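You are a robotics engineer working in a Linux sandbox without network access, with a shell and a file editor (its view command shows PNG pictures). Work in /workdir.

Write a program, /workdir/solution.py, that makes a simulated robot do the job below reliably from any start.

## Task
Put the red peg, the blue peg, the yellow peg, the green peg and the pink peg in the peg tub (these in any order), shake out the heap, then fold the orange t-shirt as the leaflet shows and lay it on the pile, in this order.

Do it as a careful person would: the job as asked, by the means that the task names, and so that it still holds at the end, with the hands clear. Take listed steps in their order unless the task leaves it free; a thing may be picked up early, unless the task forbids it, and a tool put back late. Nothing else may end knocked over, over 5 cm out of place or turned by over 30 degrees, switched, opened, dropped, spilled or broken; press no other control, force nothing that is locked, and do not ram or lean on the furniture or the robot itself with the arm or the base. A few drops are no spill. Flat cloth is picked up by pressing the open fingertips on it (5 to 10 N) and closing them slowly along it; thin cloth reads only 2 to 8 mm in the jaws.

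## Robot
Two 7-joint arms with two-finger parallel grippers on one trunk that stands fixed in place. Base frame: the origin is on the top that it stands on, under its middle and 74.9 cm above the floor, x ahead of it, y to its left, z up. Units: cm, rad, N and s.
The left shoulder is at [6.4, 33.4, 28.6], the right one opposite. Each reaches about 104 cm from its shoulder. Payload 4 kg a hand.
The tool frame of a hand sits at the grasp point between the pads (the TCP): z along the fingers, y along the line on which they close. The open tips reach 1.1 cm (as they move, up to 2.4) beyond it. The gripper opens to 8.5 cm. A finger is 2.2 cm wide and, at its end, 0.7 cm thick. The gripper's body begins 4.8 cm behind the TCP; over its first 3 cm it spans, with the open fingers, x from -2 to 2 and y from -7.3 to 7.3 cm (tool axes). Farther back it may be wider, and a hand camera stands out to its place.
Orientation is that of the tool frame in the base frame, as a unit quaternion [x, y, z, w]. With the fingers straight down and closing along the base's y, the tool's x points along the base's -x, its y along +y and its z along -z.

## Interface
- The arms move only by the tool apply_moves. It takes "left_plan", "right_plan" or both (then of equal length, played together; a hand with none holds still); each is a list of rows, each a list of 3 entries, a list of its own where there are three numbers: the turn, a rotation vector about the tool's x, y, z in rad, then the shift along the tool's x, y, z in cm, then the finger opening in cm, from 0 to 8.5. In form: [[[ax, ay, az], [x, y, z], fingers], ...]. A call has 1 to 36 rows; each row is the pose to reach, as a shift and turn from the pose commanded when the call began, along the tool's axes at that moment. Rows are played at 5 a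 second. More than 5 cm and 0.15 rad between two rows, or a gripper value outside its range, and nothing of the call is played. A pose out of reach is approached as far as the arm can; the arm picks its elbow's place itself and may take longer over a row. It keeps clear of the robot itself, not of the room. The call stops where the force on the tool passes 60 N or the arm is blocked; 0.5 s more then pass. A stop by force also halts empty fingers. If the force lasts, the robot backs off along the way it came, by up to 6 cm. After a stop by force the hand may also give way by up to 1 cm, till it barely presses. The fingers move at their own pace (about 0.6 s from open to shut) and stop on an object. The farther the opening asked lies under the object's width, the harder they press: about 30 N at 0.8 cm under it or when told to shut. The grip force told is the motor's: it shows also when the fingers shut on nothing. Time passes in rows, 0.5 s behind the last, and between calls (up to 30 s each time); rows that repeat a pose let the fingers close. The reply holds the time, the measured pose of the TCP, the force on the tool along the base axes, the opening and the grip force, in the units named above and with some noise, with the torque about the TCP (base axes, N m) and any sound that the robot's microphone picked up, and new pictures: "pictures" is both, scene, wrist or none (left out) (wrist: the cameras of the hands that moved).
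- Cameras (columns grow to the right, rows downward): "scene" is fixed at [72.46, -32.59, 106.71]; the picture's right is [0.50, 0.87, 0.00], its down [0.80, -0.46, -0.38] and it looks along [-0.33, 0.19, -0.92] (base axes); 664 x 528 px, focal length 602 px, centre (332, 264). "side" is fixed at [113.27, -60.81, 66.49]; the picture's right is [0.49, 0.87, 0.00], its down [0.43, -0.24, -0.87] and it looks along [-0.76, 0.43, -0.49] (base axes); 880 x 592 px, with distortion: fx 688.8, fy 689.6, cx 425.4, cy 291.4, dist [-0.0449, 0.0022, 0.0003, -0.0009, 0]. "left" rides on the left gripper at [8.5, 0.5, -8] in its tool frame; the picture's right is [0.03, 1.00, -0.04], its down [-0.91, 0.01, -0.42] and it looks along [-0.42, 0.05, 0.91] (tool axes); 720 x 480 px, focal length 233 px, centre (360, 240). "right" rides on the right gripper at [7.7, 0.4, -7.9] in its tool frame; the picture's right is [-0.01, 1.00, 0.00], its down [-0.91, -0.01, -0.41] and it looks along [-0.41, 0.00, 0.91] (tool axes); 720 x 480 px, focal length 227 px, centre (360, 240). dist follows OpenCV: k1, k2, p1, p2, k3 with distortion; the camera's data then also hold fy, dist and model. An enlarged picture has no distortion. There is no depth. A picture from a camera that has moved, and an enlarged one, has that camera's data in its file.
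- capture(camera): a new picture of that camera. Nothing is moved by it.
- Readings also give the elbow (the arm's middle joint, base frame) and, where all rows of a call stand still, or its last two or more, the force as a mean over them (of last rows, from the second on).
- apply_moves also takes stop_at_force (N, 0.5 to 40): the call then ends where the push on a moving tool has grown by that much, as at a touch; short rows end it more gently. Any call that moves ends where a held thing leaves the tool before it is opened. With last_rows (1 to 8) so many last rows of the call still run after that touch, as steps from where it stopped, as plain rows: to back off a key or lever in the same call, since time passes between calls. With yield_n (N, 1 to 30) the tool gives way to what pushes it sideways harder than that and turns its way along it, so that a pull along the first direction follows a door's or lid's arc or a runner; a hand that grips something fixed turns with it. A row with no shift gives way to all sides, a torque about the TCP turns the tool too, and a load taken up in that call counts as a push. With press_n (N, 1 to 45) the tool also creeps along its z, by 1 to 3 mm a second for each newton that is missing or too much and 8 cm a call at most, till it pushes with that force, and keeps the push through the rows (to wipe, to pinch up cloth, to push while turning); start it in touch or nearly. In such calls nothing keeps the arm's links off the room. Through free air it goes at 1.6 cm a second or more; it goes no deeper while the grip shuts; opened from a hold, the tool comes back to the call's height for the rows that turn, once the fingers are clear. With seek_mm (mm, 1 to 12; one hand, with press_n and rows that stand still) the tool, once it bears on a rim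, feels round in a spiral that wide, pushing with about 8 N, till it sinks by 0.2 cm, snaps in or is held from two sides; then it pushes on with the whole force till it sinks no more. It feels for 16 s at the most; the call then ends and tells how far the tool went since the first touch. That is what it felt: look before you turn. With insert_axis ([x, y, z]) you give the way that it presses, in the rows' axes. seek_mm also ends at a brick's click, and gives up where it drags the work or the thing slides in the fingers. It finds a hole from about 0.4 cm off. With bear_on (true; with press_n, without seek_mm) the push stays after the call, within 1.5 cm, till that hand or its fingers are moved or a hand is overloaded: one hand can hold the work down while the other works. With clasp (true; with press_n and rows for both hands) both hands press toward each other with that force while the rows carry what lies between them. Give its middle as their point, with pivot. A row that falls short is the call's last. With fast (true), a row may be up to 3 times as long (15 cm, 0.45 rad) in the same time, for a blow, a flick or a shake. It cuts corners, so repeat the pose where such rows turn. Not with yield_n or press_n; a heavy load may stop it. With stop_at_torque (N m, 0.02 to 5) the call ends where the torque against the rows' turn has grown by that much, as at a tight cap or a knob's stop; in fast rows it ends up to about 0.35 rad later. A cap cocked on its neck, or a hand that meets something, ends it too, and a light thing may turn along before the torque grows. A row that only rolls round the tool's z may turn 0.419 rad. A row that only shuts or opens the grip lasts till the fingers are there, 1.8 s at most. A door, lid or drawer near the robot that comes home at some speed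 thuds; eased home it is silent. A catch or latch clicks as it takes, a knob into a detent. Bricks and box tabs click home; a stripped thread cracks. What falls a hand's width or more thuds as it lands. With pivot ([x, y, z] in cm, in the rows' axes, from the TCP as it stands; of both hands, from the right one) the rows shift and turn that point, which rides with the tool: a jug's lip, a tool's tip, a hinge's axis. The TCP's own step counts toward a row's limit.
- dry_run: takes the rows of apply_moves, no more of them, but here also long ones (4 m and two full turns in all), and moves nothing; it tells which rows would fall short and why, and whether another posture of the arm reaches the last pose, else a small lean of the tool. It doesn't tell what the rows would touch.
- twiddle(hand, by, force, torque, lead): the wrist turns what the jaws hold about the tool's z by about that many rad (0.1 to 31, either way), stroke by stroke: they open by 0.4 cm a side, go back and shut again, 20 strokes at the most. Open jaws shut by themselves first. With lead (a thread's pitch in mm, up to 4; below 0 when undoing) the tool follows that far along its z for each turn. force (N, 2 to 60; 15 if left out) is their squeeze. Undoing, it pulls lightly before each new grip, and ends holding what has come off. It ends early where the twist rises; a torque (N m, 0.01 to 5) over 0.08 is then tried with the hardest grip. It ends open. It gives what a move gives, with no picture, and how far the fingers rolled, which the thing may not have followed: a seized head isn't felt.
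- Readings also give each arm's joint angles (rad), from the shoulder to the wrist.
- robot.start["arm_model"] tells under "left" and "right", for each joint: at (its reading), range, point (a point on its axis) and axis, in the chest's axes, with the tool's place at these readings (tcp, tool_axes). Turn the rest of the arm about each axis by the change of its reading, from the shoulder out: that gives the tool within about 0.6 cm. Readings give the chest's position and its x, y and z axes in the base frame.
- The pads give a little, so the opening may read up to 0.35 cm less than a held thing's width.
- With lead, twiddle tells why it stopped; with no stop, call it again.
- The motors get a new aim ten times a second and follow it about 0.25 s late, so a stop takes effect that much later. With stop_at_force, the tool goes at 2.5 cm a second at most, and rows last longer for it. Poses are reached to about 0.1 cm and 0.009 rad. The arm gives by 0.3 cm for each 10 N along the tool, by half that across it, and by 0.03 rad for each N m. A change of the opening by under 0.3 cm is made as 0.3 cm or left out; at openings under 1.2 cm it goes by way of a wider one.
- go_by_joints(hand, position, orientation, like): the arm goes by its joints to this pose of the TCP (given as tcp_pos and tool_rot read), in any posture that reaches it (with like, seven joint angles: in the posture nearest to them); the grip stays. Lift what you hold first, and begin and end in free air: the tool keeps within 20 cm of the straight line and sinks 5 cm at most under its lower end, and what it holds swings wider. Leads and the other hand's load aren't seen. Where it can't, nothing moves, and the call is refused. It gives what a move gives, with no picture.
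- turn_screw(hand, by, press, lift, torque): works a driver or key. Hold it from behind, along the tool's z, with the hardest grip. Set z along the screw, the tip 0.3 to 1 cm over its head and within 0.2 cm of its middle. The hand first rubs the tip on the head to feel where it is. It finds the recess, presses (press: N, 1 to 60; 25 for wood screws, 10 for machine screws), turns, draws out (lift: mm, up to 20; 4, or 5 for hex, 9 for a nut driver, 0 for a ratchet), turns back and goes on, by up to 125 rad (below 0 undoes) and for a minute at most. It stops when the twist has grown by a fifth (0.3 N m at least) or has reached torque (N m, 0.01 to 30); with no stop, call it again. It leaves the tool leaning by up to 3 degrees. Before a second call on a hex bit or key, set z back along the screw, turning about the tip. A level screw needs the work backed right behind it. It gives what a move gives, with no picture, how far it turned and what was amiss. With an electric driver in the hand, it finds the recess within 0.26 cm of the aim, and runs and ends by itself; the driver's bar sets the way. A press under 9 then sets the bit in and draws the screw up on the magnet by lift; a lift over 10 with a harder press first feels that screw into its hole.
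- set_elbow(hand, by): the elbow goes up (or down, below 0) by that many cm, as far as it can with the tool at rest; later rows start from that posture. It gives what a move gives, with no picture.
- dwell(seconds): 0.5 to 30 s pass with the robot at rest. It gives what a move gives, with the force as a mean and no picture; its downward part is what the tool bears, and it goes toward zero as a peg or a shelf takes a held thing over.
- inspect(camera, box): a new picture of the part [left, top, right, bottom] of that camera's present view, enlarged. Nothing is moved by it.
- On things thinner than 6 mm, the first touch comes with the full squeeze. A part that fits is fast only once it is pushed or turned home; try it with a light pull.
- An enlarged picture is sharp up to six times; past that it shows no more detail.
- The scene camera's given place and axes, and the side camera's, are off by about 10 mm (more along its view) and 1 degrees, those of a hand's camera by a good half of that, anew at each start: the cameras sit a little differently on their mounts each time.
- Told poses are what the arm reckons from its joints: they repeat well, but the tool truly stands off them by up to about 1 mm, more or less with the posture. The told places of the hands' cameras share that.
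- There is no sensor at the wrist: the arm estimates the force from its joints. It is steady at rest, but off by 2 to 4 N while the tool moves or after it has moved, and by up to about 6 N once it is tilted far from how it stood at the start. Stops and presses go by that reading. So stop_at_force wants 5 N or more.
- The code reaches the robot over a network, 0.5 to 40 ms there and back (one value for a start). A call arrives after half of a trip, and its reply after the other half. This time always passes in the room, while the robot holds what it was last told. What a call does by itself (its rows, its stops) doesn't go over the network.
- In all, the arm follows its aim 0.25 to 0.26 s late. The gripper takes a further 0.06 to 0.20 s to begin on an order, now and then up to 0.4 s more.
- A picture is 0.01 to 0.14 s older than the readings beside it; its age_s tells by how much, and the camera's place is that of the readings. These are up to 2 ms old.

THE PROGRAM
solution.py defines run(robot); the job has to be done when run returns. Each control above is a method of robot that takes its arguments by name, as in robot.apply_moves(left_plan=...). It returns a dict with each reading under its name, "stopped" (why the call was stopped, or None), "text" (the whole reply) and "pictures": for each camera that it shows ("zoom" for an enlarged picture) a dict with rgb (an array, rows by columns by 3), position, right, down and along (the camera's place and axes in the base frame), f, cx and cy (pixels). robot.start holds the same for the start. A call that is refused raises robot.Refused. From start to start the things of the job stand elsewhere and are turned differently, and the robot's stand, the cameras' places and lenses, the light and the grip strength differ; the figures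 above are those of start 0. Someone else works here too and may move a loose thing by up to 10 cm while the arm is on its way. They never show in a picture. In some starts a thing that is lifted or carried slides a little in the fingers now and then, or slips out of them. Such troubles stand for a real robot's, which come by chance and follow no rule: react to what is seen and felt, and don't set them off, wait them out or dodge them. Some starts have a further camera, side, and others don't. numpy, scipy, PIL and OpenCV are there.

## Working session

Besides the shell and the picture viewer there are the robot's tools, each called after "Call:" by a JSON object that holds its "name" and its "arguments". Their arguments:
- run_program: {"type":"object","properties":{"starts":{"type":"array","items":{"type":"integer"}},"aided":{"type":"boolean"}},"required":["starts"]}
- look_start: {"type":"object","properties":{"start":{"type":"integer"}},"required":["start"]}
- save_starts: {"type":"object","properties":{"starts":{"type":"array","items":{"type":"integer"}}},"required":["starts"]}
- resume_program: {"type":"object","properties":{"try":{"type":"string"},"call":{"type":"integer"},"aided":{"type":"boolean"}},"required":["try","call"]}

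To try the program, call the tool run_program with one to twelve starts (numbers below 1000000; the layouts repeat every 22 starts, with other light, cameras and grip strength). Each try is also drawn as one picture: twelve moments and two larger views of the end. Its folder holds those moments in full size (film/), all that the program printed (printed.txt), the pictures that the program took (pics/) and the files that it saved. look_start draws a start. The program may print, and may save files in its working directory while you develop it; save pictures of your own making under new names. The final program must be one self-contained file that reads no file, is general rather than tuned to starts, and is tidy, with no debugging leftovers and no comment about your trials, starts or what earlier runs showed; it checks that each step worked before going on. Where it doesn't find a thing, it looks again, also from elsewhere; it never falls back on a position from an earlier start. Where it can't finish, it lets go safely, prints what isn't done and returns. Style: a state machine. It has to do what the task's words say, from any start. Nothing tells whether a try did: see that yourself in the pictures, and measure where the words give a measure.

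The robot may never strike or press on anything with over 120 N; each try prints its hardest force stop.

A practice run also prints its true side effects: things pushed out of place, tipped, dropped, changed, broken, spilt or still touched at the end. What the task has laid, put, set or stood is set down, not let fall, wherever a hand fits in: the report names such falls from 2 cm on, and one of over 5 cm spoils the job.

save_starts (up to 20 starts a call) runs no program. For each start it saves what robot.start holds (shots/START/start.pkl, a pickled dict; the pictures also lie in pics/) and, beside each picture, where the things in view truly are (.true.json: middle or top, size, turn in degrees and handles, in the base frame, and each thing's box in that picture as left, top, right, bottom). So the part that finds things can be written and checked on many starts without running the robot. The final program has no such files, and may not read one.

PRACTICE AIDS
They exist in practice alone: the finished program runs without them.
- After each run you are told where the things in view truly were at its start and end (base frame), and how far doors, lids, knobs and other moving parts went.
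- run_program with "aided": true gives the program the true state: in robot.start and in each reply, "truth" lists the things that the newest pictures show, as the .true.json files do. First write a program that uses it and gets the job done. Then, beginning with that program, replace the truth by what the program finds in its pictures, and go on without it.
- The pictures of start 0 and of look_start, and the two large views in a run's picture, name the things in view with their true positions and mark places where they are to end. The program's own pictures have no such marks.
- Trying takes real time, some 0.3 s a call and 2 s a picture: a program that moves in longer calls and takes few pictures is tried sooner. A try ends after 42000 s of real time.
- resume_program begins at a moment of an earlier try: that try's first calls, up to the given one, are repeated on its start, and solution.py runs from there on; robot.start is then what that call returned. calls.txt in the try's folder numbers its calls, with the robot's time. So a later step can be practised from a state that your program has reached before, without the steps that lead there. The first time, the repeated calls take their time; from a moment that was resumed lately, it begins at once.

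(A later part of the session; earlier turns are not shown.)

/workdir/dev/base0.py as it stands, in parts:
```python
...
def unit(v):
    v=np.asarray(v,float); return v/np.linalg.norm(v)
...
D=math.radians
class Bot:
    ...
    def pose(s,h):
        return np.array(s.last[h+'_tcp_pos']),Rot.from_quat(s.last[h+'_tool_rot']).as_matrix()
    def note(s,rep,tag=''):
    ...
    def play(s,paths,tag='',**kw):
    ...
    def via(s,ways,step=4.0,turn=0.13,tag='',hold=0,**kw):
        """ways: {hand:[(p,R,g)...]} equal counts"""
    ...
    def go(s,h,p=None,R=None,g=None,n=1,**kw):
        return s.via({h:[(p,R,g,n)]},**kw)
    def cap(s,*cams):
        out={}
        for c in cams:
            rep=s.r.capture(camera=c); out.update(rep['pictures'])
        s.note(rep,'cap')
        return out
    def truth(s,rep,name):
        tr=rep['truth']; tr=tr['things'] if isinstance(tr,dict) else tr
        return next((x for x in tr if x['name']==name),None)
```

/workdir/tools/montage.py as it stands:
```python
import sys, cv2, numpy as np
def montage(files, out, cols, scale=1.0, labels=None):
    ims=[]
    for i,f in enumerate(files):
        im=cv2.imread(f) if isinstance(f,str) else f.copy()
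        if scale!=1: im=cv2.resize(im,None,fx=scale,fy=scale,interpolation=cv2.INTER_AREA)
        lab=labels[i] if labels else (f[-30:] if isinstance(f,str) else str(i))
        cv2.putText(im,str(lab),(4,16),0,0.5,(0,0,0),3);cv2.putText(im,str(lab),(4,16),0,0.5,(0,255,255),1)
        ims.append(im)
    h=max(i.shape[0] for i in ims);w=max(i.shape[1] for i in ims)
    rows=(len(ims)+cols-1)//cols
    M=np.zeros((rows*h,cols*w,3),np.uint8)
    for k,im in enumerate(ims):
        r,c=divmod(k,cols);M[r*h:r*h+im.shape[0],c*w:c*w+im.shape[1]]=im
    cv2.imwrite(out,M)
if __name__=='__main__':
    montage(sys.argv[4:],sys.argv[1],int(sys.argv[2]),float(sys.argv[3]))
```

View /workdir/runs/003_start0/film.png

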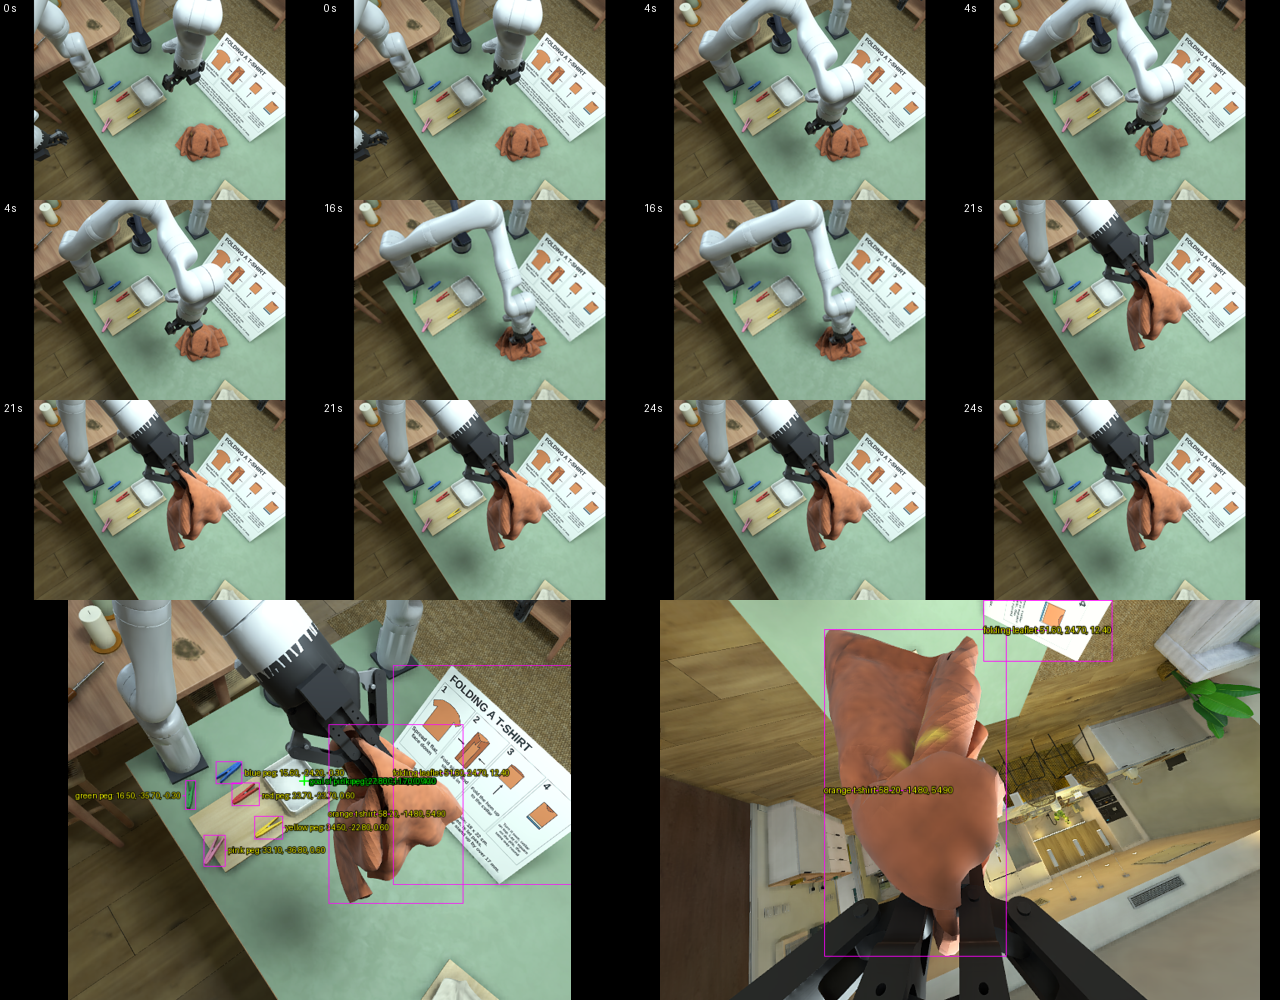

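```bash
cd /workdir; python3 tools/montage.py view/a.png 2 1 runs/003_start0/pics/003_right.png runs/003_start0/pics/009_side.png runs/003_start0/pics/012_scene.png shots/20/pics/000_side.png; python3 - <<'E'
import json,numpy as np
for i in range(22):
    t={x['name']:x for c in ['left','right','side','scene'] for x in json.load(open(f'shots/{i}/pics/000_{c}.true.json'))['things']}
    s=t['orange t-shirt']; c=np.array(s['centre'])
    k=np.array(s['own_corners']+[s['neck']])-c
    a=np.arctan2(k[4,1],k[4,0]); R=np.array([[np.cos(a),np.sin(a)],[-np.sin(a),np.cos(a)]])
    print(i,round(np.degrees(a)),(k[:,:2]@R.T).round(0).tolist(),s['top_z'],s['lies_open'])
    for n in t:
        if 'folded' in n or 'pile' in n: print(t[n])
E
```

```text
0 105 [[-8.0, -3.0], [-1.0, 0.0], [7.0, -8.0], [-7.0, 6.0], [9.0, 0.0]] 10.2 0.21
1 168 [[-8.0, -3.0], [-1.0, 0.0], [7.0, -8.0], [-7.0, 6.0], [9.0, -0.0]] 11.0 0.2
2 88 [[-8.0, -3.0], [-1.0, 0.0], [7.0, -8.0], [-7.0, 6.0], [9.0, -0.0]] 10.8 0.21
3 75 [[-8.0, -2.0], [-1.0, 0.0], [7.0, -8.0], [-7.0, 6.0], [9.0, -0.0]] 10.5 0.21
4 74 [[-7.0, -3.0], [-1.0, 0.0], [7.0, -8.0], [-7.0, 6.0], [9.0, -0.0]] 10.8 0.21
5 85 [[-8.0, -2.0], [-1.0, 0.0], [7.0, -8.0], [-7.0, 6.0], [9.0, 0.0]] 11.0 0.21
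6 99 [[-8.0, -3.0], [-1.0, 0.0], [7.0, -8.0], [-7.0, 6.0], [9.0, 0.0]] 11.1 0.21
{'name': 'folded cream t-shirt', 'centre': [84.6, -21.7, 4.0], 'size': [18.9, 22.9, 2.1], 'yaw': -19.0, 'tilt': 0, 'foot_top_z': [2.9, 5.0], 'box': [378, 429, 508, 528]}
7 85 [[-8.0, -2.0], [-1.0, 0.0], [7.0, -8.0], [-7.0, 6.0], [9.0, -0.0]] 11.0 0.2
8 87 [[-7.0, -3.0], [-1.0, 0.0], [7.0, -8.0], [-7.0, 6.0], [9.0, -0.0]] 11.1 0.21
9 85 [[-8.0, -3.0], [-1.0, 0.0], [7.0, -8.0], [-7.0, 6.0], [9.0, -0.0]] 10.5 0.2
10 95 [[-7.0, -3.0], [-1.0, 0.0], [7.0, -8.0], [-7.0, 6.0], [9.0, 0.0]] 11.0 0.2
11 79 [[-8.0, -3.0], [-1.0, 0.0], [7.0, -8.0], [-7.0, 6.0], [9.0, 0.0]] 11.0 0.21
12 59 [[-8.0, -3.0], [-1.0, 0.0], [7.0, -8.0], [-7.0, 6.0], [9.0, -0.0]] 10.9 0.2
13 80 [[-7.0, -2.0], [-1.0, 0.0], [7.0, -8.0], [-7.0, 6.0], [9.0, -0.0]] 11.0 0.21
14 169 [[-7.0, -3.0], [-1.0, 0.0], [7.0, -8.0], [-7.0, 6.0], [9.0, 0.0]] 10.6 0.21
15 75 [[-8.0, -2.0], [-1.0, 0.0], [7.0, -8.0], [-7.0, 6.0], [9.0, -0.0]] 10.6 0.2
16 -77 [[-8.0, -3.0], [-1.0, 0.0], [7.0, -8.0], [-7.0, 6.0], [9.0, -0.0]] 10.1 0.21
17 173 [[-8.0, -2.0], [-1.0, 0.0], [7.0, -8.0], [-7.0, 6.0], [9.0, -0.0]] 11.0 0.21
18 97 [[-8.0, -3.0], [-1.0, 0.0], [7.0, -8.0], [-7.0, 6.0], [9.0, 0.0]] 10.4 0.21
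19 178 [[-8.0, -2.0], [-1.0, 0.0], [7.0, -8.0], [-7.0, 6.0], [9.0, 0.0]] 10.4 0.2
20 155 [[-7.0, -4.0], [-3.0, -3.0], [7.0, -9.0], [-7.0, -1.0], [7.0, 0.0]] 9.2 0.19
21 163 [[-8.0, -2.0], [-1.0, 0.0], [7.0, -8.0], [-7.0, 6.0], [9.0, 0.0]] 10.8 0.21
```

View /workdir/view/a.png

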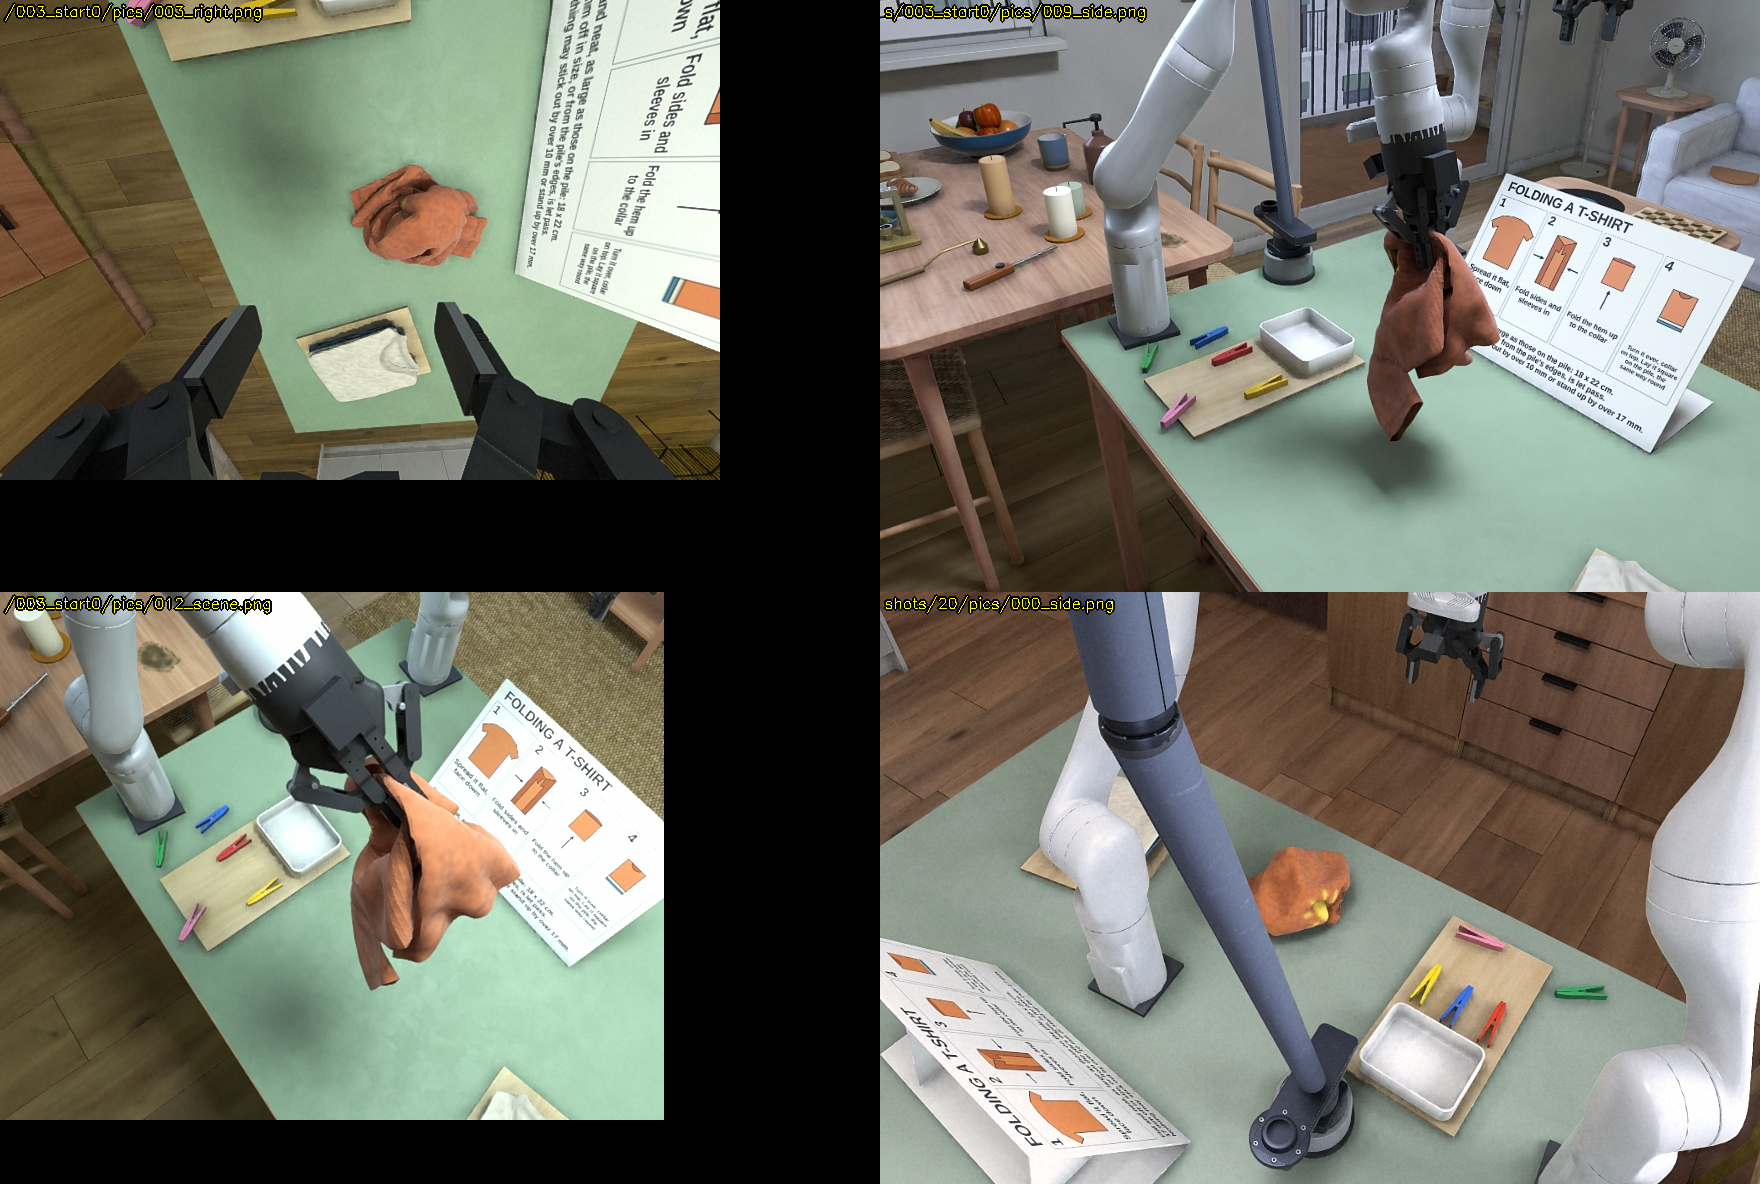

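```bash
cd /workdir; cat >> dev/base0.py <<'E'

def tool(heading, tilt=0.0, toward=None):
    """camera side faces `heading`; fingertips lean by tilt toward `toward` (default heading)"""
    toward=heading if toward is None else toward
    R=Rot.from_euler('z',heading).as_matrix()@np.diag([1.,-1,-1])
    return Rot.from_rotvec(np.array([math.sin(toward),-math.cos(toward),0])*tilt).as_matrix()@R
BASE={'left':np.array([6.,33.]),'right':np.array([6.,-33.])}
def azim(h,p): d=np.asarray(p[:2])-BASE[h]; return math.atan2(d[1],d[0])
def joints_to(b,h,p,R):
    az=azim(h,p); like=[-az if h=='left' else az,0.4,0,1.5,0,1.2,0]
    rep=b.r.go_by_joints(hand=h,position=[float(x) for x in p],orientation=Rot.from_matrix(R).as_quat().tolist(),like=like)
    b.note(rep,'joints'); print(rep[h+'_joint angles']); return rep
E
cat > dev/e2.py <<'E'
def run(robot):
    import os
    sid=int(os.getcwd().split('start')[-1])
    b=Bot(robot)
    def sh(): return b.truth(b.last,'orange t-shirt')
    s0=sh(); c=np.array(s0['centre']); table=b.truth(robot.start,'folding leaflet')['foot_top_z'][0]
    joints_to(b,'left',[38,25,45],tool(azim('left',[38,25]),D(20)))
    joints_to(b,'right',[50,-20,30],tool(azim('right',[50,-20]),0))
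    k={0:3,3:2,9:0,13:3}[sid]
    p=np.array(s0['own_corners'][k]); d=unit((c-p)[:2]); 
    g=p[:2]+d*{0:1.0,3:1.0,9:1.0,13:2.5}[sid]
    az=azim('right',g); hd=math.atan2(d[1],d[0])+math.pi/2
    hd=az+(hd-az+math.pi/2)%math.pi-math.pi/2
    R=tool(hd)
    b.go('right',[*g,14],R,5.0); b.cap('right')
    b.go('right',[*g,table+3.5],R)
    rep=b.go('right',[*g,table+0.0],R,stop_at_force=6,tag='touch'); print(rep['text'][:300])
    b.cap('side')
    rep=b.play({'right':[(*b.pose('right'),0)]},press_n=7,tag='pinch',pictures='wrist'); print(rep['right_grasp_force'])
    H=np.array([48,-10,72.]); RH=tool(azim('right',H),D(70))
    b.via({'right':[([*g,15],None,None),(H,RH,None)]},step=10,turn=0.3,fast=True,tag='lift')
    b.cap('side')
    b.via({'right':[(H-[0,0,14],None,None),(None,None,None),(H,None,None),(None,None,None)]*2},step=14.5,fast=True,tag='shake')
    b.cap('side','scene')
    if sid in (0,3):
        hold,free='right','left'
        for it in range(2):
            s=sh(); pts=np.array(s['own_corners']); low=pts[np.argmin(pts[:,2])]+[0,0,2.0]
            az=azim(free,low); R=tool(az,D(55))
            b.via({free:[(low-R[:,2]*14+[0,0,6],R,8.5)]},step=10,turn=0.3,fast=True,tag='pre',pictures='wrist')
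            s=sh(); pts=np.array(s['own_corners']); low=pts[np.argmin(pts[:,2])]+[0,0,2.0]
            b.via({free:[(low,R,8.5)]},tag='in',pictures='wrist')
            b.play({free:[(*b.pose(free),0)]},tag='shut'); b.cap('side')
            if it==0:
                b.play({hold:[(*b.pose(hold),6)]},tag='open')
                away=[42,-40,45]
                b.via({hold:[(away,tool(azim(hold,away),D(55)),None)],free:[(H,tool(azim(free,H),D(70)),None)]},step=10,turn=0.3,fast=True,tag='swap')
                b.cap('side')
                hold,free=free,hold
        L=np.array([48,12,45.]);Rr=np.array([48,-38,45.])
        b.via({'left':[(L,tool(D(-20),D(45)),None)],'right':[(Rr,tool(D(20),D(45)),None)]},tag='spread')
        b.cap('side','scene')
    else:
        s=sh(); pts=np.array(s['own_corners']); low=pts[np.argmin(pts[:,2])]
        top=H[2]-low[2]+table
        b.via({'right':[([68,0,top+2],None,None),([60,-12,top-14],tool(D(15),D(50)),None),([48,-34,6],tool(0,0),None)]},step=8,turn=0.25,fast=True,tag='drag')
        b.play({'right':[(*b.pose('right'),6)]},tag='open')
        b.go('right',[48,-15,40],tool(0,D(20)),fast=True,step=10,turn=0.3)
        b.cap('side','scene','right')
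E
cat dev/base0.py dev/e2.py > solution.py
```

```text
(no output)
```

Call:
{"name": "run_program", "arguments": {"starts": [0,3,9,13], "aided": true}}

```text
start 0: the program ran to its end; ended at 48 s after 27 calls; force stops 0; side effects: wa tee is still touched; picture: runs/004_start0/film.png
truly, at the start (base frame, cm): red peg middle [23.7, -23.7, 0.6], turned 100.0 degrees; peg tub inside top [27.8, -11.7, 0.4], turned 6.0 degrees; blue peg middle [15.6, -24.2, -0.3], turned -77.0 degrees; yellow peg middle [34.5, -22.8, 0.6], turned 97.0 degrees; green peg middle [16.5, -35.7, -0.3], turned 150.0 degrees; pink peg middle [33.1, -36.8, 0.6], turned 125.0 degrees; orange t-shirt middle [62.1, -2.2, 2.3], its own corners (two of the hem, then the upper outer ends) [[66.6, -8.8, -0.7], [62.1, -3.0, -0.7], [68.0, 7.1, -0.8], [58.3, -10.8, -0.8]], the middle of its top edge [59.8, 6.2, -0.4], 21% lying open; peg tub middle [27.8, -11.7, 1.8], turned 6.0 degrees; folding leaflet middle [51.6, 24.7, 12.4], turned 7.0 degrees; peg board middle [28.9, -21.6, -0.4], turned 6.0 degrees
truly, at the end (base frame, cm): red peg middle [23.7, -23.7, 0.6], turned 100.0 degrees; peg tub inside top [27.8, -11.7, 0.4], turned 6.0 degrees; blue peg middle [15.6, -24.2, -0.3], turned -77.0 degrees; yellow peg middle [34.5, -22.8, 0.6], turned 97.0 degrees; green peg middle [16.5, -35.7, -0.3], turned 150.0 degrees; pink peg middle [33.1, -36.8, 0.6], turned 125.0 degrees; orange t-shirt middle [48.9, 10.2, 18.5], its own corners (two of the hem, then the upper outer ends) [[46.8, 18.2, 20.6], [49.1, 11.5, 43.2], [44.2, 14.9, 11.8], [55.2, 2.4, -0.8]], the middle of its top edge [42.5, 11.9, 2.8], 15% lying open; folding leaflet middle [51.6, 24.7, 12.4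], turned 7.0 degrees
tre': [49.5, -11.9, 46.5], 'top_z': 73.7, 'own_corners': [[47.1, -4.5, 49.3], [49.3, -11.3, 70.9], [44.9, -7.0, 39.7], [56.4, -15.6, 25.7]], 'lies_open': 0.12, 'neck': [44.1, -9.4, 30.5]}
[ 348.1] t=37.8 cap stop=None L=[47.95, -10.01, 72.0] o=0.15 F=[-0.8, 1.9, -0.8] R=[42.02, -39.98, 45.07] o=6.0 F=[1.1, -0.5, 1.4]
       {'centre': [49.5, -11.9, 46.5], 'top_z': 73.7, 'own_corners': [[47.1, -4.5, 49.3], [49.3, -11.3, 70.9], [44.9, -7.0, 39.7], [56.3, -15.7, 25.6]], 'lies_open': 0.12, 'neck': [44.0, -9.4, 30.5]}
[ 375.9] t=39.7 pre stop=None L=[47.94, -10.03, 71.99] o=0.15 F=[-0.7, 1.5, 1.1] R=[45.55, -19.44, 41.73] o=8.51 F=[1.2, 0.3, 0.1]
       {'centre': [49.3, -12.6, 46.5], 'top_z': 73.7, 'own_corners': [[48.0, -4.6, 49.1], [49.3, -11.3, 70.9], [45.0, -7.4, 39.5], [55.4, -18.2, 25.7]], 'lies_open': 0.13, 'neck': [44.0, -9.8, 30.5]}
[ 403.0] t=41.9 in stop=None L=[47.95, -10.02, 71.98] o=0.15 F=[1.0, 0.8, 1.9] R=[55.41, -18.16, 27.73] o=8.51 F=[-0.5, -0.6, 2.6]
       {'centre': [51.0, -11.9, 46.5], 'top_z': 73.7, 'own_corners': [[48.4, -4.6, 49.0], [49.3, -11.3, 70.9], [45.5, -6.6, 39.5], [60.3, -18.8, 26.5]], 'lies_open': 0.1, 'neck': [44.3, -8.0, 30.4]}
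[ 416.4] t=43.3 shut stop=None L=[47.95, -10.02, 71.99] o=0.15 F=[0.2, 0.6, 1.9] R=[55.41, -18.15, 27.74] o=0.0 F=[-0.3, -0.5, 2.5]
       {'centre': [49.8, -12.7, 46.5], 'top_z': 73.7, 'own_corners': [[46.7, -5.4, 49.2], [49.3, -11.3, 70.9], [44.2, -8.1, 39.4], [59.4, -18.9, 26.7]], 'lies_open': 0.12, 'neck': [42.3, -10.7, 30.3]}
[ 417.6] t=43.3 cap stop=None L=[47.95, -10.02, 71.99] o=0.15 F=[0.2, 0.6, 1.9] R=[55.41, -18.15, 27.74] o=0.0 F=[-0.3, -0.5, 2.5]
       {'centre': [49.8, -12.7, 46.5], 'top_z': 73.7, 'own_corners': [[46.7, -5.4, 49.2], [49.3, -11.3, 70.9], [44.2, -8.1, 39.4], [59.4, -18.9, 26.7]], 'lies_open': 0.12, 'neck': [42.3, -10.6, 30.3]}
[ 460.3] t=47.7 spread stop=None L=[47.99, 11.92, 44.94] o=0.15 F=[1.4, -0.4, -0.2] R=[47.95, -37.81, 44.98] o=0.0 F=[1.0, -1.1, 1.7]
       {'centre': [48.9, 10.1, 18.5], 'top_z': 46.3, 'own_corners': [[46.8, 18.1, 20.6], [49.1, 11.5, 43.2], [44.3, 14.9, 11.8], [55.2, 2.4, -0.8]], 'lies_open': 0.15, 'neck': [42.4, 11.8, 2.8]}
[ 462.7] t=47.7 cap stop=None L=[47.99, 11.92, 44.94] o=0.15 F=[1.4, -0.4, -0.2] R=[47.95, -37.81, 44.98] o=0.0 F=[1.0, -1.1, 1.7]
       {'centre': [48.9, 10.2, 18.5], 'top_z': 46.3, 'own_corners': [[46.8, 18.2, 20.6], [49.1, 11.5, 43.2], [44.2, 14.9, 11.8], [55.2, 2.4, -0.8]], 'lies_open': 0.15, 'neck': [42.5, 11.9, 2.8]}

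start 3: the program ran to its end; ended at 56 s after 27 calls; force stops 0; side effects: wa tee is still touched; picture: runs/004_start3/film.png
truly, at the start (base frame, cm): red peg middle [23.1, -24.8, 0.9], turned 99.0 degrees; peg tub inside top [27.5, -12.9, 0.7], turned 5.0 degrees; blue peg middle [15.6, -30.9, 0.0], turned 156.0 degrees; yellow peg middle [33.9, -24.1, 0.9], turned 96.0 degrees; green peg middle [25.8, -34.3, 0.9], turned 89.0 degrees; pink peg middle [18.1, -38.7, 0.2], turned 62.0 degrees; orange t-shirt middle [59.0, -1.0, 2.6], its own corners (two of the hem, then the upper outer ends) [[59.5, -8.9, -0.4], [58.6, -1.7, -0.4], [68.8, 4.0, -0.5], [51.3, -6.5, -0.5]], the middle of its top edge [61.2, 7.4, -0.1], 21% lying open; folding leaflet middle [59.0, 23.3, 12.7], turned 0.0 degrees; peg tub middle [27.5, -12.9, 2.1], turned 5.0 degrees
truly, at the end (base frame, cm): red peg middle [23.1, -24.8, 0.9], turned 99.0 degrees; peg tub inside top [27.5, -12.9, 0.7], turned 5.0 degrees; blue peg middle [15.6, -30.9, 0.0], turned 156.0 degrees; yellow peg middle [33.9, -24.1, 0.9], turned 96.0 degrees; green peg middle [25.8, -34.3, 0.9], turned 89.0 degrees; pink peg middle [18.1, -38.7, 0.2], turned 62.0 degrees; orange t-shirt middle [49.7, -16.8, 40.7], its own corners (two of the hem, then the upper outer ends) [[50.7, 9.4, 44.8], [53.6, -5.1, 25.1], [49.5, -32.7, 28.3], [45.4, -17.0, 33.5]], the middle of its top edge [46.7, -37.9, 45.6], 23% lying open; folding leaflet middle [59.0, 23.3, 12.7], turned 0.0 degrees
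45.0], 'top_z': 74.0, 'own_corners': [[49.8, -13.6, 72.1], [44.7, -12.8, 48.7], [51.3, -13.9, 25.5], [42.8, -8.4, 38.6]], 'lies_open': 0.1, 'neck': [45.8, -16.4, 27.8]}
[ 416.9] t=44.4 cap stop=None L=[48.03, -10.07, 72.03] o=0.21 F=[0.0, 2.2, 2.8] R=[42.06, -39.97, 45.01] o=6.01 F=[-1.4, 0.1, 0.8]
       {'centre': [49.2, -11.2, 45.0], 'top_z': 74.0, 'own_corners': [[49.9, -13.6, 72.1], [44.7, -12.9, 48.7], [50.8, -13.7, 25.5], [43.1, -8.2, 38.6]], 'lies_open': 0.1, 'neck': [45.6, -16.4, 27.8]}
[ 428.7] t=45.8 pre stop=None L=[48.02, -10.05, 72.02] o=0.21 F=[0.7, 2.9, 3.0] R=[40.77, -18.36, 41.49] o=8.53 F=[-0.6, 0.5, 1.5]
       {'centre': [50.1, -10.8, 45.0], 'top_z': 74.0, 'own_corners': [[49.9, -13.6, 72.0], [45.9, -14.3, 48.3], [54.4, -11.5, 25.3], [43.4, -10.2, 38.4]], 'lies_open': 0.1, 'neck': [49.2, -16.3, 27.5]}
[ 443.1] t=47.8 in stop=None L=[48.01, -10.08, 72.02] o=0.21 F=[1.0, 2.8, 2.8] R=[54.5, -11.42, 27.37] o=8.53 F=[-1.4, 1.1, 0.4]
       {'centre': [52.9, -10.1, 45.1], 'top_z': 74.0, 'own_corners': [[49.9, -13.7, 72.0], [47.1, -14.5, 48.0], [59.6, -10.5, 25.9], [47.2, -10.4, 37.8]], 'lies_open': 0.12, 'neck': [54.0, -15.2, 27.8]}
[ 474.3] t=51.3 shut stop=None L=[48.02, -10.07, 72.01] o=0.21 F=[1.0, 2.9, 2.7] R=[54.39, -11.52, 27.33] o=0.44 F=[-1.0, 0.6, 1.3]
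       {'centre': [53.1, -10.7, 45.0], 'top_z': 74.0, 'own_corners': [[49.9, -13.7, 72.0], [47.0, -13.8, 48.0], [58.6, -10.5, 25.5], [46.9, -11.6, 37.7]], 'lies_open': 0.11, 'neck': [53.0, -12.1, 27.5]}
[ 475.8] t=51.3 cap stop=None L=[48.02, -10.07, 72.01] o=0.21 F=[1.0, 2.9, 2.7] R=[54.39, -11.52, 27.33] o=0.44 F=[-1.0, 0.6, 1.3]
       {'centre': [53.1, -10.7, 45.0], 'top_z': 74.0, 'own_corners': [[49.9, -13.7, 72.0], [47.0, -13.8, 48.0], [58.6, -10.5, 25.5], [46.9, -11.6, 37.7]], 'lies_open': 0.11, 'neck': [53.0, -12.1, 27.5]}
[ 533.3] t=56.2 spread stop=None L=[47.82, 11.5, 45.1] o=0.21 F=[-1.9, -7.0, 4.3] R=[47.81, -37.36, 44.85] o=0.47 F=[0.0, 10.7, -0.4]
       {'centre': [49.9, -16.8, 40.8], 'top_z': 48.2, 'own_corners': [[50.7, 9.4, 44.9], [54.2, -5.1, 25.3], [50.1, -32.9, 28.3], [46.0, -17.0, 33.4]], 'lies_open': 0.24, 'neck': [46.7, -37.9, 45.6]}
[ 535.6] t=56.2 cap stop=None L=[47.82, 11.5, 45.1] o=0.21 F=[-1.9, -7.0, 4.3] R=[47.81, -37.36, 44.85] o=0.47 F=[0.0, 10.7, -0.4]
       {'centre': [49.7, -16.8, 40.7], 'top_z': 48.2, 'own_corners': [[50.7, 9.4, 44.8], [53.7, -5.0, 25.1], [49.6, -32.8, 28.3], [45.5, -17.0, 33.5]], 'lies_open': 0.23, 'neck': [46.7, -37.9, 45.6]}

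start 9: the program ran to its end; ended at 35 s after 19 calls; force stops 0; side effects: none; picture: runs/004_start9/film.png
truly, at the start (base frame, cm): red peg middle [18.4, -21.3, 0.9], turned 95.0 degrees; peg tub inside top [23.5, -9.7, 0.7], turned 1.0 degrees; blue peg middle [23.8, -20.9, 0.9], turned 89.0 degrees; yellow peg middle [8.2, -12.1, 0.0], turned -116.0 degrees; green peg middle [9.9, -23.0, 0.0], turned 136.0 degrees; pink peg middle [27.4, -30.6, 0.9], turned 98.0 degrees; orange t-shirt middle [54.4, 3.8, 2.6], its own corners (two of the hem, then the upper outer ends) [[56.3, -3.9, -0.4], [54.1, 3.1, -0.4], [63.2, 10.5, -0.5], [47.8, -3.0, -0.5]], the middle of its top edge [55.1, 12.5, -0.1], 20% lying open; peg tub middle [23.5, -9.7, 2.1], turned 1.0 degrees; folding leaflet middle [47.9, 28.4, 12.7], turned 2.0 degrees; peg board middle [23.8, -19.7, -0.1], turned 1.0 degrees
truly, at the end (base frame, cm): red peg middle [18.4, -21.3, 0.9], turned 95.0 degrees; peg tub inside top [23.5, -9.7, 0.7], turned 1.0 degrees; blue peg middle [23.8, -20.9, 0.9], turned 89.0 degrees; yellow peg middle [8.2, -12.1, 0.0], turned -116.0 degrees; green peg middle [9.9, -23.0, 0.0], turned 136.0 degrees; pink peg middle [27.4, -30.6, 0.9], turned 98.0 degrees; orange t-shirt middle [50.0, -25.1, 1.4], its own corners (two of the hem, then the upper outer ends) [[52.3, -34.2, -0.4], [61.3, -24.8, -0.4], [57.6, -6.6, -0.2], [54.7, -26.9, 0.0]], the middle of its top edge [53.8, -19.3, -0.2], 29% lying open; folding leaflet middle [47.9, 28.4, 12.7], turned 2.0 degrees
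re': [50.5, -8.0, 59.2], 'top_z': 74.2, 'own_corners': [[55.9, -9.6, 68.1], [60.7, -12.9, 57.1], [47.2, -4.2, 37.5], [54.0, -7.0, 53.9]], 'lies_open': 0.12, 'neck': [50.7, -9.7, 47.7]}
[ 168.9] t=24.8 cap stop=None L=[38.02, 25.01, 45.0] o=8.52 F=[-0.2, 0.8, -0.3] R=[48.35, -9.66, 71.38] o=0.84 F=[-1.5, -1.8, 0.5]
       {'centre': [50.5, -8.0, 59.2], 'top_z': 74.2, 'own_corners': [[55.9, -9.6, 68.1], [60.7, -12.9, 57.1], [47.2, -4.2, 37.5], [54.0, -7.0, 53.9]], 'lies_open': 0.12, 'neck': [50.7, -9.7, 47.7]}
[ 247.5] t=29.0 shake stop=None L=[38.02, 25.0, 45.0] o=8.52 F=[-0.2, 0.8, -0.2] R=[47.89, -10.17, 72.23] o=0.84 F=[-1.5, -0.2, -0.5]
       {'centre': [50.0, -8.5, 59.9], 'top_z': 75.0, 'own_corners': [[54.7, -10.4, 68.2], [60.3, -12.7, 57.6], [46.8, -5.1, 38.3], [53.6, -7.4, 54.8]], 'lies_open': 0.11, 'neck': [50.6, -10.1, 48.5]}
[ 249.8] t=29.0 cap stop=None L=[38.02, 25.0, 45.0] o=8.52 F=[-0.2, 0.8, -0.2] R=[47.89, -10.17, 72.23] o=0.84 F=[-1.5, -0.2, -0.5]
       {'centre': [50.0, -8.5, 59.9], 'top_z': 75.0, 'own_corners': [[54.7, -10.4, 68.2], [60.2, -12.6, 57.5], [46.9, -5.1, 38.3], [53.6, -7.3, 54.8]], 'lies_open': 0.11, 'neck': [50.6, -10.1, 48.5]}
[ 344.3] t=32.8 drag stop=None L=[38.02, 24.97, 45.0] o=8.52 F=[-0.2, 0.8, 0.1] R=[47.97, -33.9, 5.92] o=0.79 F=[-1.6, -0.3, 0.4]
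       {'centre': [50.1, -25.2, 1.5], 'top_z': 6.6, 'own_corners': [[52.3, -34.1, -0.4], [61.3, -24.8, -0.4], [57.6, -6.6, -0.2], [54.6, -26.9, 0.0]], 'lies_open': 0.27, 'neck': [53.8, -19.4, -0.2]}
[ 370.3] t=34.1 open stop=None L=[38.01, 24.99, 44.99] o=8.52 F=[-0.3, 0.9, 0.1] R=[47.99, -33.82, 5.91] o=6.05 F=[-1.5, -1.2, -0.1]
       {'centre': [50.0, -25.0, 1.4], 'top_z': 6.4, 'own_corners': [[52.3, -34.2, -0.4], [61.3, -24.8, -0.4], [57.6, -6.6, -0.3], [54.7, -26.9, 0.0]], 'lies_open': 0.28, 'neck': [53.8, -19.3, -0.2]}
[ 386.3] t=35.4  stop=None L=[38.01, 24.98, 44.98] o=8.52 F=[-0.2, 0.9, 0.0] R=[48.1, -14.84, 39.94] o=6.05 F=[-1.1, -1.5, -0.1]
       {'centre': [50.0, -25.1, 1.4], 'top_z': 6.1, 'own_corners': [[52.3, -34.2, -0.4], [61.3, -24.8, -0.4], [57.6, -6.6, -0.2], [54.7, -26.9, 0.0]], 'lies_open': 0.29, 'neck': [53.8, -19.3, -0.2]}
[ 388.8] t=35.4 cap stop=None L=[38.01, 24.98, 44.98] o=8.52 F=[-0.2, 0.9, 0.0] R=[48.1, -14.84, 39.94] o=6.05 F=[-1.1, -1.5, -0.1]
       {'centre': [50.0, -25.1, 1.4], 'top_z': 6.1, 'own_corners': [[52.3, -34.2, -0.4], [61.3, -24.8, -0.4], [57.6, -6.6, -0.2], [54.7, -26.9, 0.0]], 'lies_open': 0.29, 'neck': [53.8, -19.3, -0.2]}

start 13: the program ran to its end; ended at 41 s after 19 calls; force stops 0; side effects: none; picture: runs/004_start13/film.png
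truly, at the start (base frame, cm): red peg middle [19.2, -19.5, 1.4], turned 93.0 degrees; peg tub inside top [24.8, -8.1, 1.2], turned -1.0 degrees; blue peg middle [24.6, -19.3, 1.4], turned 87.0 degrees; yellow peg middle [30.0, -20.0, 1.4], turned 90.0 degrees; green peg middle [10.7, -22.5, 0.5], turned -122.0 degrees; pink peg middle [26.4, -32.7, 1.4], turned 157.0 degrees; orange t-shirt middle [53.9, -0.2, 3.1], its own corners (two of the hem, then the upper outer ends) [[55.0, -8.0, 0.0], [53.6, -0.9, 0.0], [63.3, 5.6, 0.0], [46.6, -6.2, 0.0]], the middle of its top edge [55.4, 8.4, 0.4], 21% lying open; folding leaflet middle [51.3, 25.2, 13.2], turned 2.0 degrees; peg board middle [24.6, -18.1, 0.4], turned -1.0 degrees; peg tub middle [24.8, -8.1, 2.6], turned -1.0 degrees
truly, at the end (base frame, cm): red peg middle [19.2, -19.5, 1.4], turned 93.0 degrees; peg tub inside top [24.8, -8.1, 1.2], turned -1.0 degrees; blue peg middle [24.6, -19.3, 1.4], turned 87.0 degrees; yellow peg middle [30.0, -20.0, 1.4], turned 90.0 degrees; green peg middle [10.7, -22.5, 0.5], turned -122.0 degrees; pink peg middle [26.4, -32.7, 1.4], turned 157.0 degrees; orange t-shirt middle [52.9, -24.0, 1.9], its own corners (two of the hem, then the upper outer ends) [[64.5, -18.7, 1.0], [59.0, -8.3, 1.5], [54.8, -15.3, 0.0], [49.4, -34.1, 0.0]], the middle of its top edge [57.4, -21.8, 0.1], 29% lying open; folding leaflet middle [51.3, 25.2, 13.2], turned 2.0 degrees
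36 F=[-1.0, 4.3, 1.8]
       {'centre': [51.3, -7.5, 59.1], 'top_z': 74.3, 'own_corners': [[57.9, -8.6, 51.8], [50.7, -2.9, 43.5], [48.4, -9.2, 40.7], [55.4, -11.3, 67.7]], 'lies_open': 0.11, 'neck': [54.2, -9.9, 51.3]}
[ 181.4] t=26.4 cap stop=None L=[38.02, 24.97, 44.99] o=8.52 F=[0.5, 0.3, 1.9] R=[48.1, -9.47, 71.6] o=0.36 F=[-1.0, 4.3, 1.8]
       {'centre': [51.3, -7.5, 59.1], 'top_z': 74.3, 'own_corners': [[57.8, -8.6, 51.8], [50.6, -3.0, 43.5], [48.3, -9.2, 40.7], [55.4, -11.3, 67.7]], 'lies_open': 0.11, 'neck': [54.1, -9.9, 51.3]}
[ 248.0] t=30.6 shake stop=None L=[38.02, 24.97, 44.99] o=8.52 F=[0.2, 0.6, 2.0] R=[48.0, -9.99, 72.04] o=0.36 F=[0.5, 4.9, 1.1]
       {'centre': [50.9, -8.2, 59.4], 'top_z': 74.7, 'own_corners': [[57.3, -8.6, 51.8], [50.3, -3.5, 44.1], [47.5, -11.1, 41.3], [55.3, -11.9, 67.8]], 'lies_open': 0.11, 'neck': [53.9, -10.5, 51.6]}
[ 250.8] t=30.6 cap stop=None L=[38.02, 24.97, 44.99] o=8.52 F=[0.2, 0.6, 2.0] R=[48.0, -9.99, 72.04] o=0.36 F=[0.5, 4.9, 1.1]
       {'centre': [50.9, -8.2, 59.4], 'top_z': 74.7, 'own_corners': [[57.3, -8.6, 51.8], [50.4, -3.4, 44.2], [47.6, -11.0, 41.3], [55.3, -11.9, 67.8]], 'lies_open': 0.11, 'neck': [54.0, -10.5, 51.6]}
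[ 388.1] t=38.2 drag stop=None L=[38.01, 24.97, 45.0] o=8.52 F=[1.8, -1.7, 0.6] R=[48.1, -34.22, 6.13] o=0.36 F=[0.4, 0.2, 1.0]
       {'centre': [52.9, -24.1, 2.0], 'top_z': 5.7, 'own_corners': [[64.4, -18.6, 0.9], [59.0, -8.5, 1.5], [54.8, -15.2, 0.0], [49.4, -34.0, 0.0]], 'lies_open': 0.28, 'neck': [57.4, -21.8, 0.1]}
[ 403.2] t=39.5 open stop=None L=[38.02, 24.97, 44.99] o=8.52 F=[2.0, -1.5, 0.4] R=[48.14, -34.22, 6.14] o=6.0 F=[-0.9, -0.2, -0.2]
       {'centre': [52.9, -23.9, 1.9], 'top_z': 6.5, 'own_corners': [[64.5, -18.7, 1.0], [59.0, -8.3, 1.4], [54.8, -15.3, 0.0], [49.4, -34.0, 0.0]], 'lies_open': 0.29, 'neck': [57.4, -21.8, 0.1]}
[ 413.6] t=40.9  stop=None L=[38.02, 24.96, 44.98] o=8.52 F=[1.0, -1.0, -1.4] R=[48.05, -14.95, 39.87] o=6.0 F=[-1.8, 0.5, 0.4]
       {'centre': [52.9, -24.0, 1.9], 'top_z': 7.1, 'own_corners': [[64.5, -18.7, 1.0], [59.0, -8.3, 1.5], [54.8, -15.3, 0.0], [49.4, -34.1, 0.0]], 'lies_open': 0.29, 'neck': [57.4, -21.8, 0.1]}
[ 416.2] t=40.9 cap stop=None L=[38.02, 24.96, 44.98] o=8.52 F=[1.0, -1.0, -1.4] R=[48.05, -14.95, 39.87] o=6.0 F=[-1.8, 0.5, 0.4]
       {'centre': [52.9, -24.0, 1.9], 'top_z': 7.1, 'own_corners': [[64.5, -18.7, 1.0], [59.0, -8.3, 1.5], [54.8, -15.3, 0.0], [49.4, -34.1, 0.0]], 'lies_open': 0.29, 'neck': [57.4, -21.8, 0.1]}
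```

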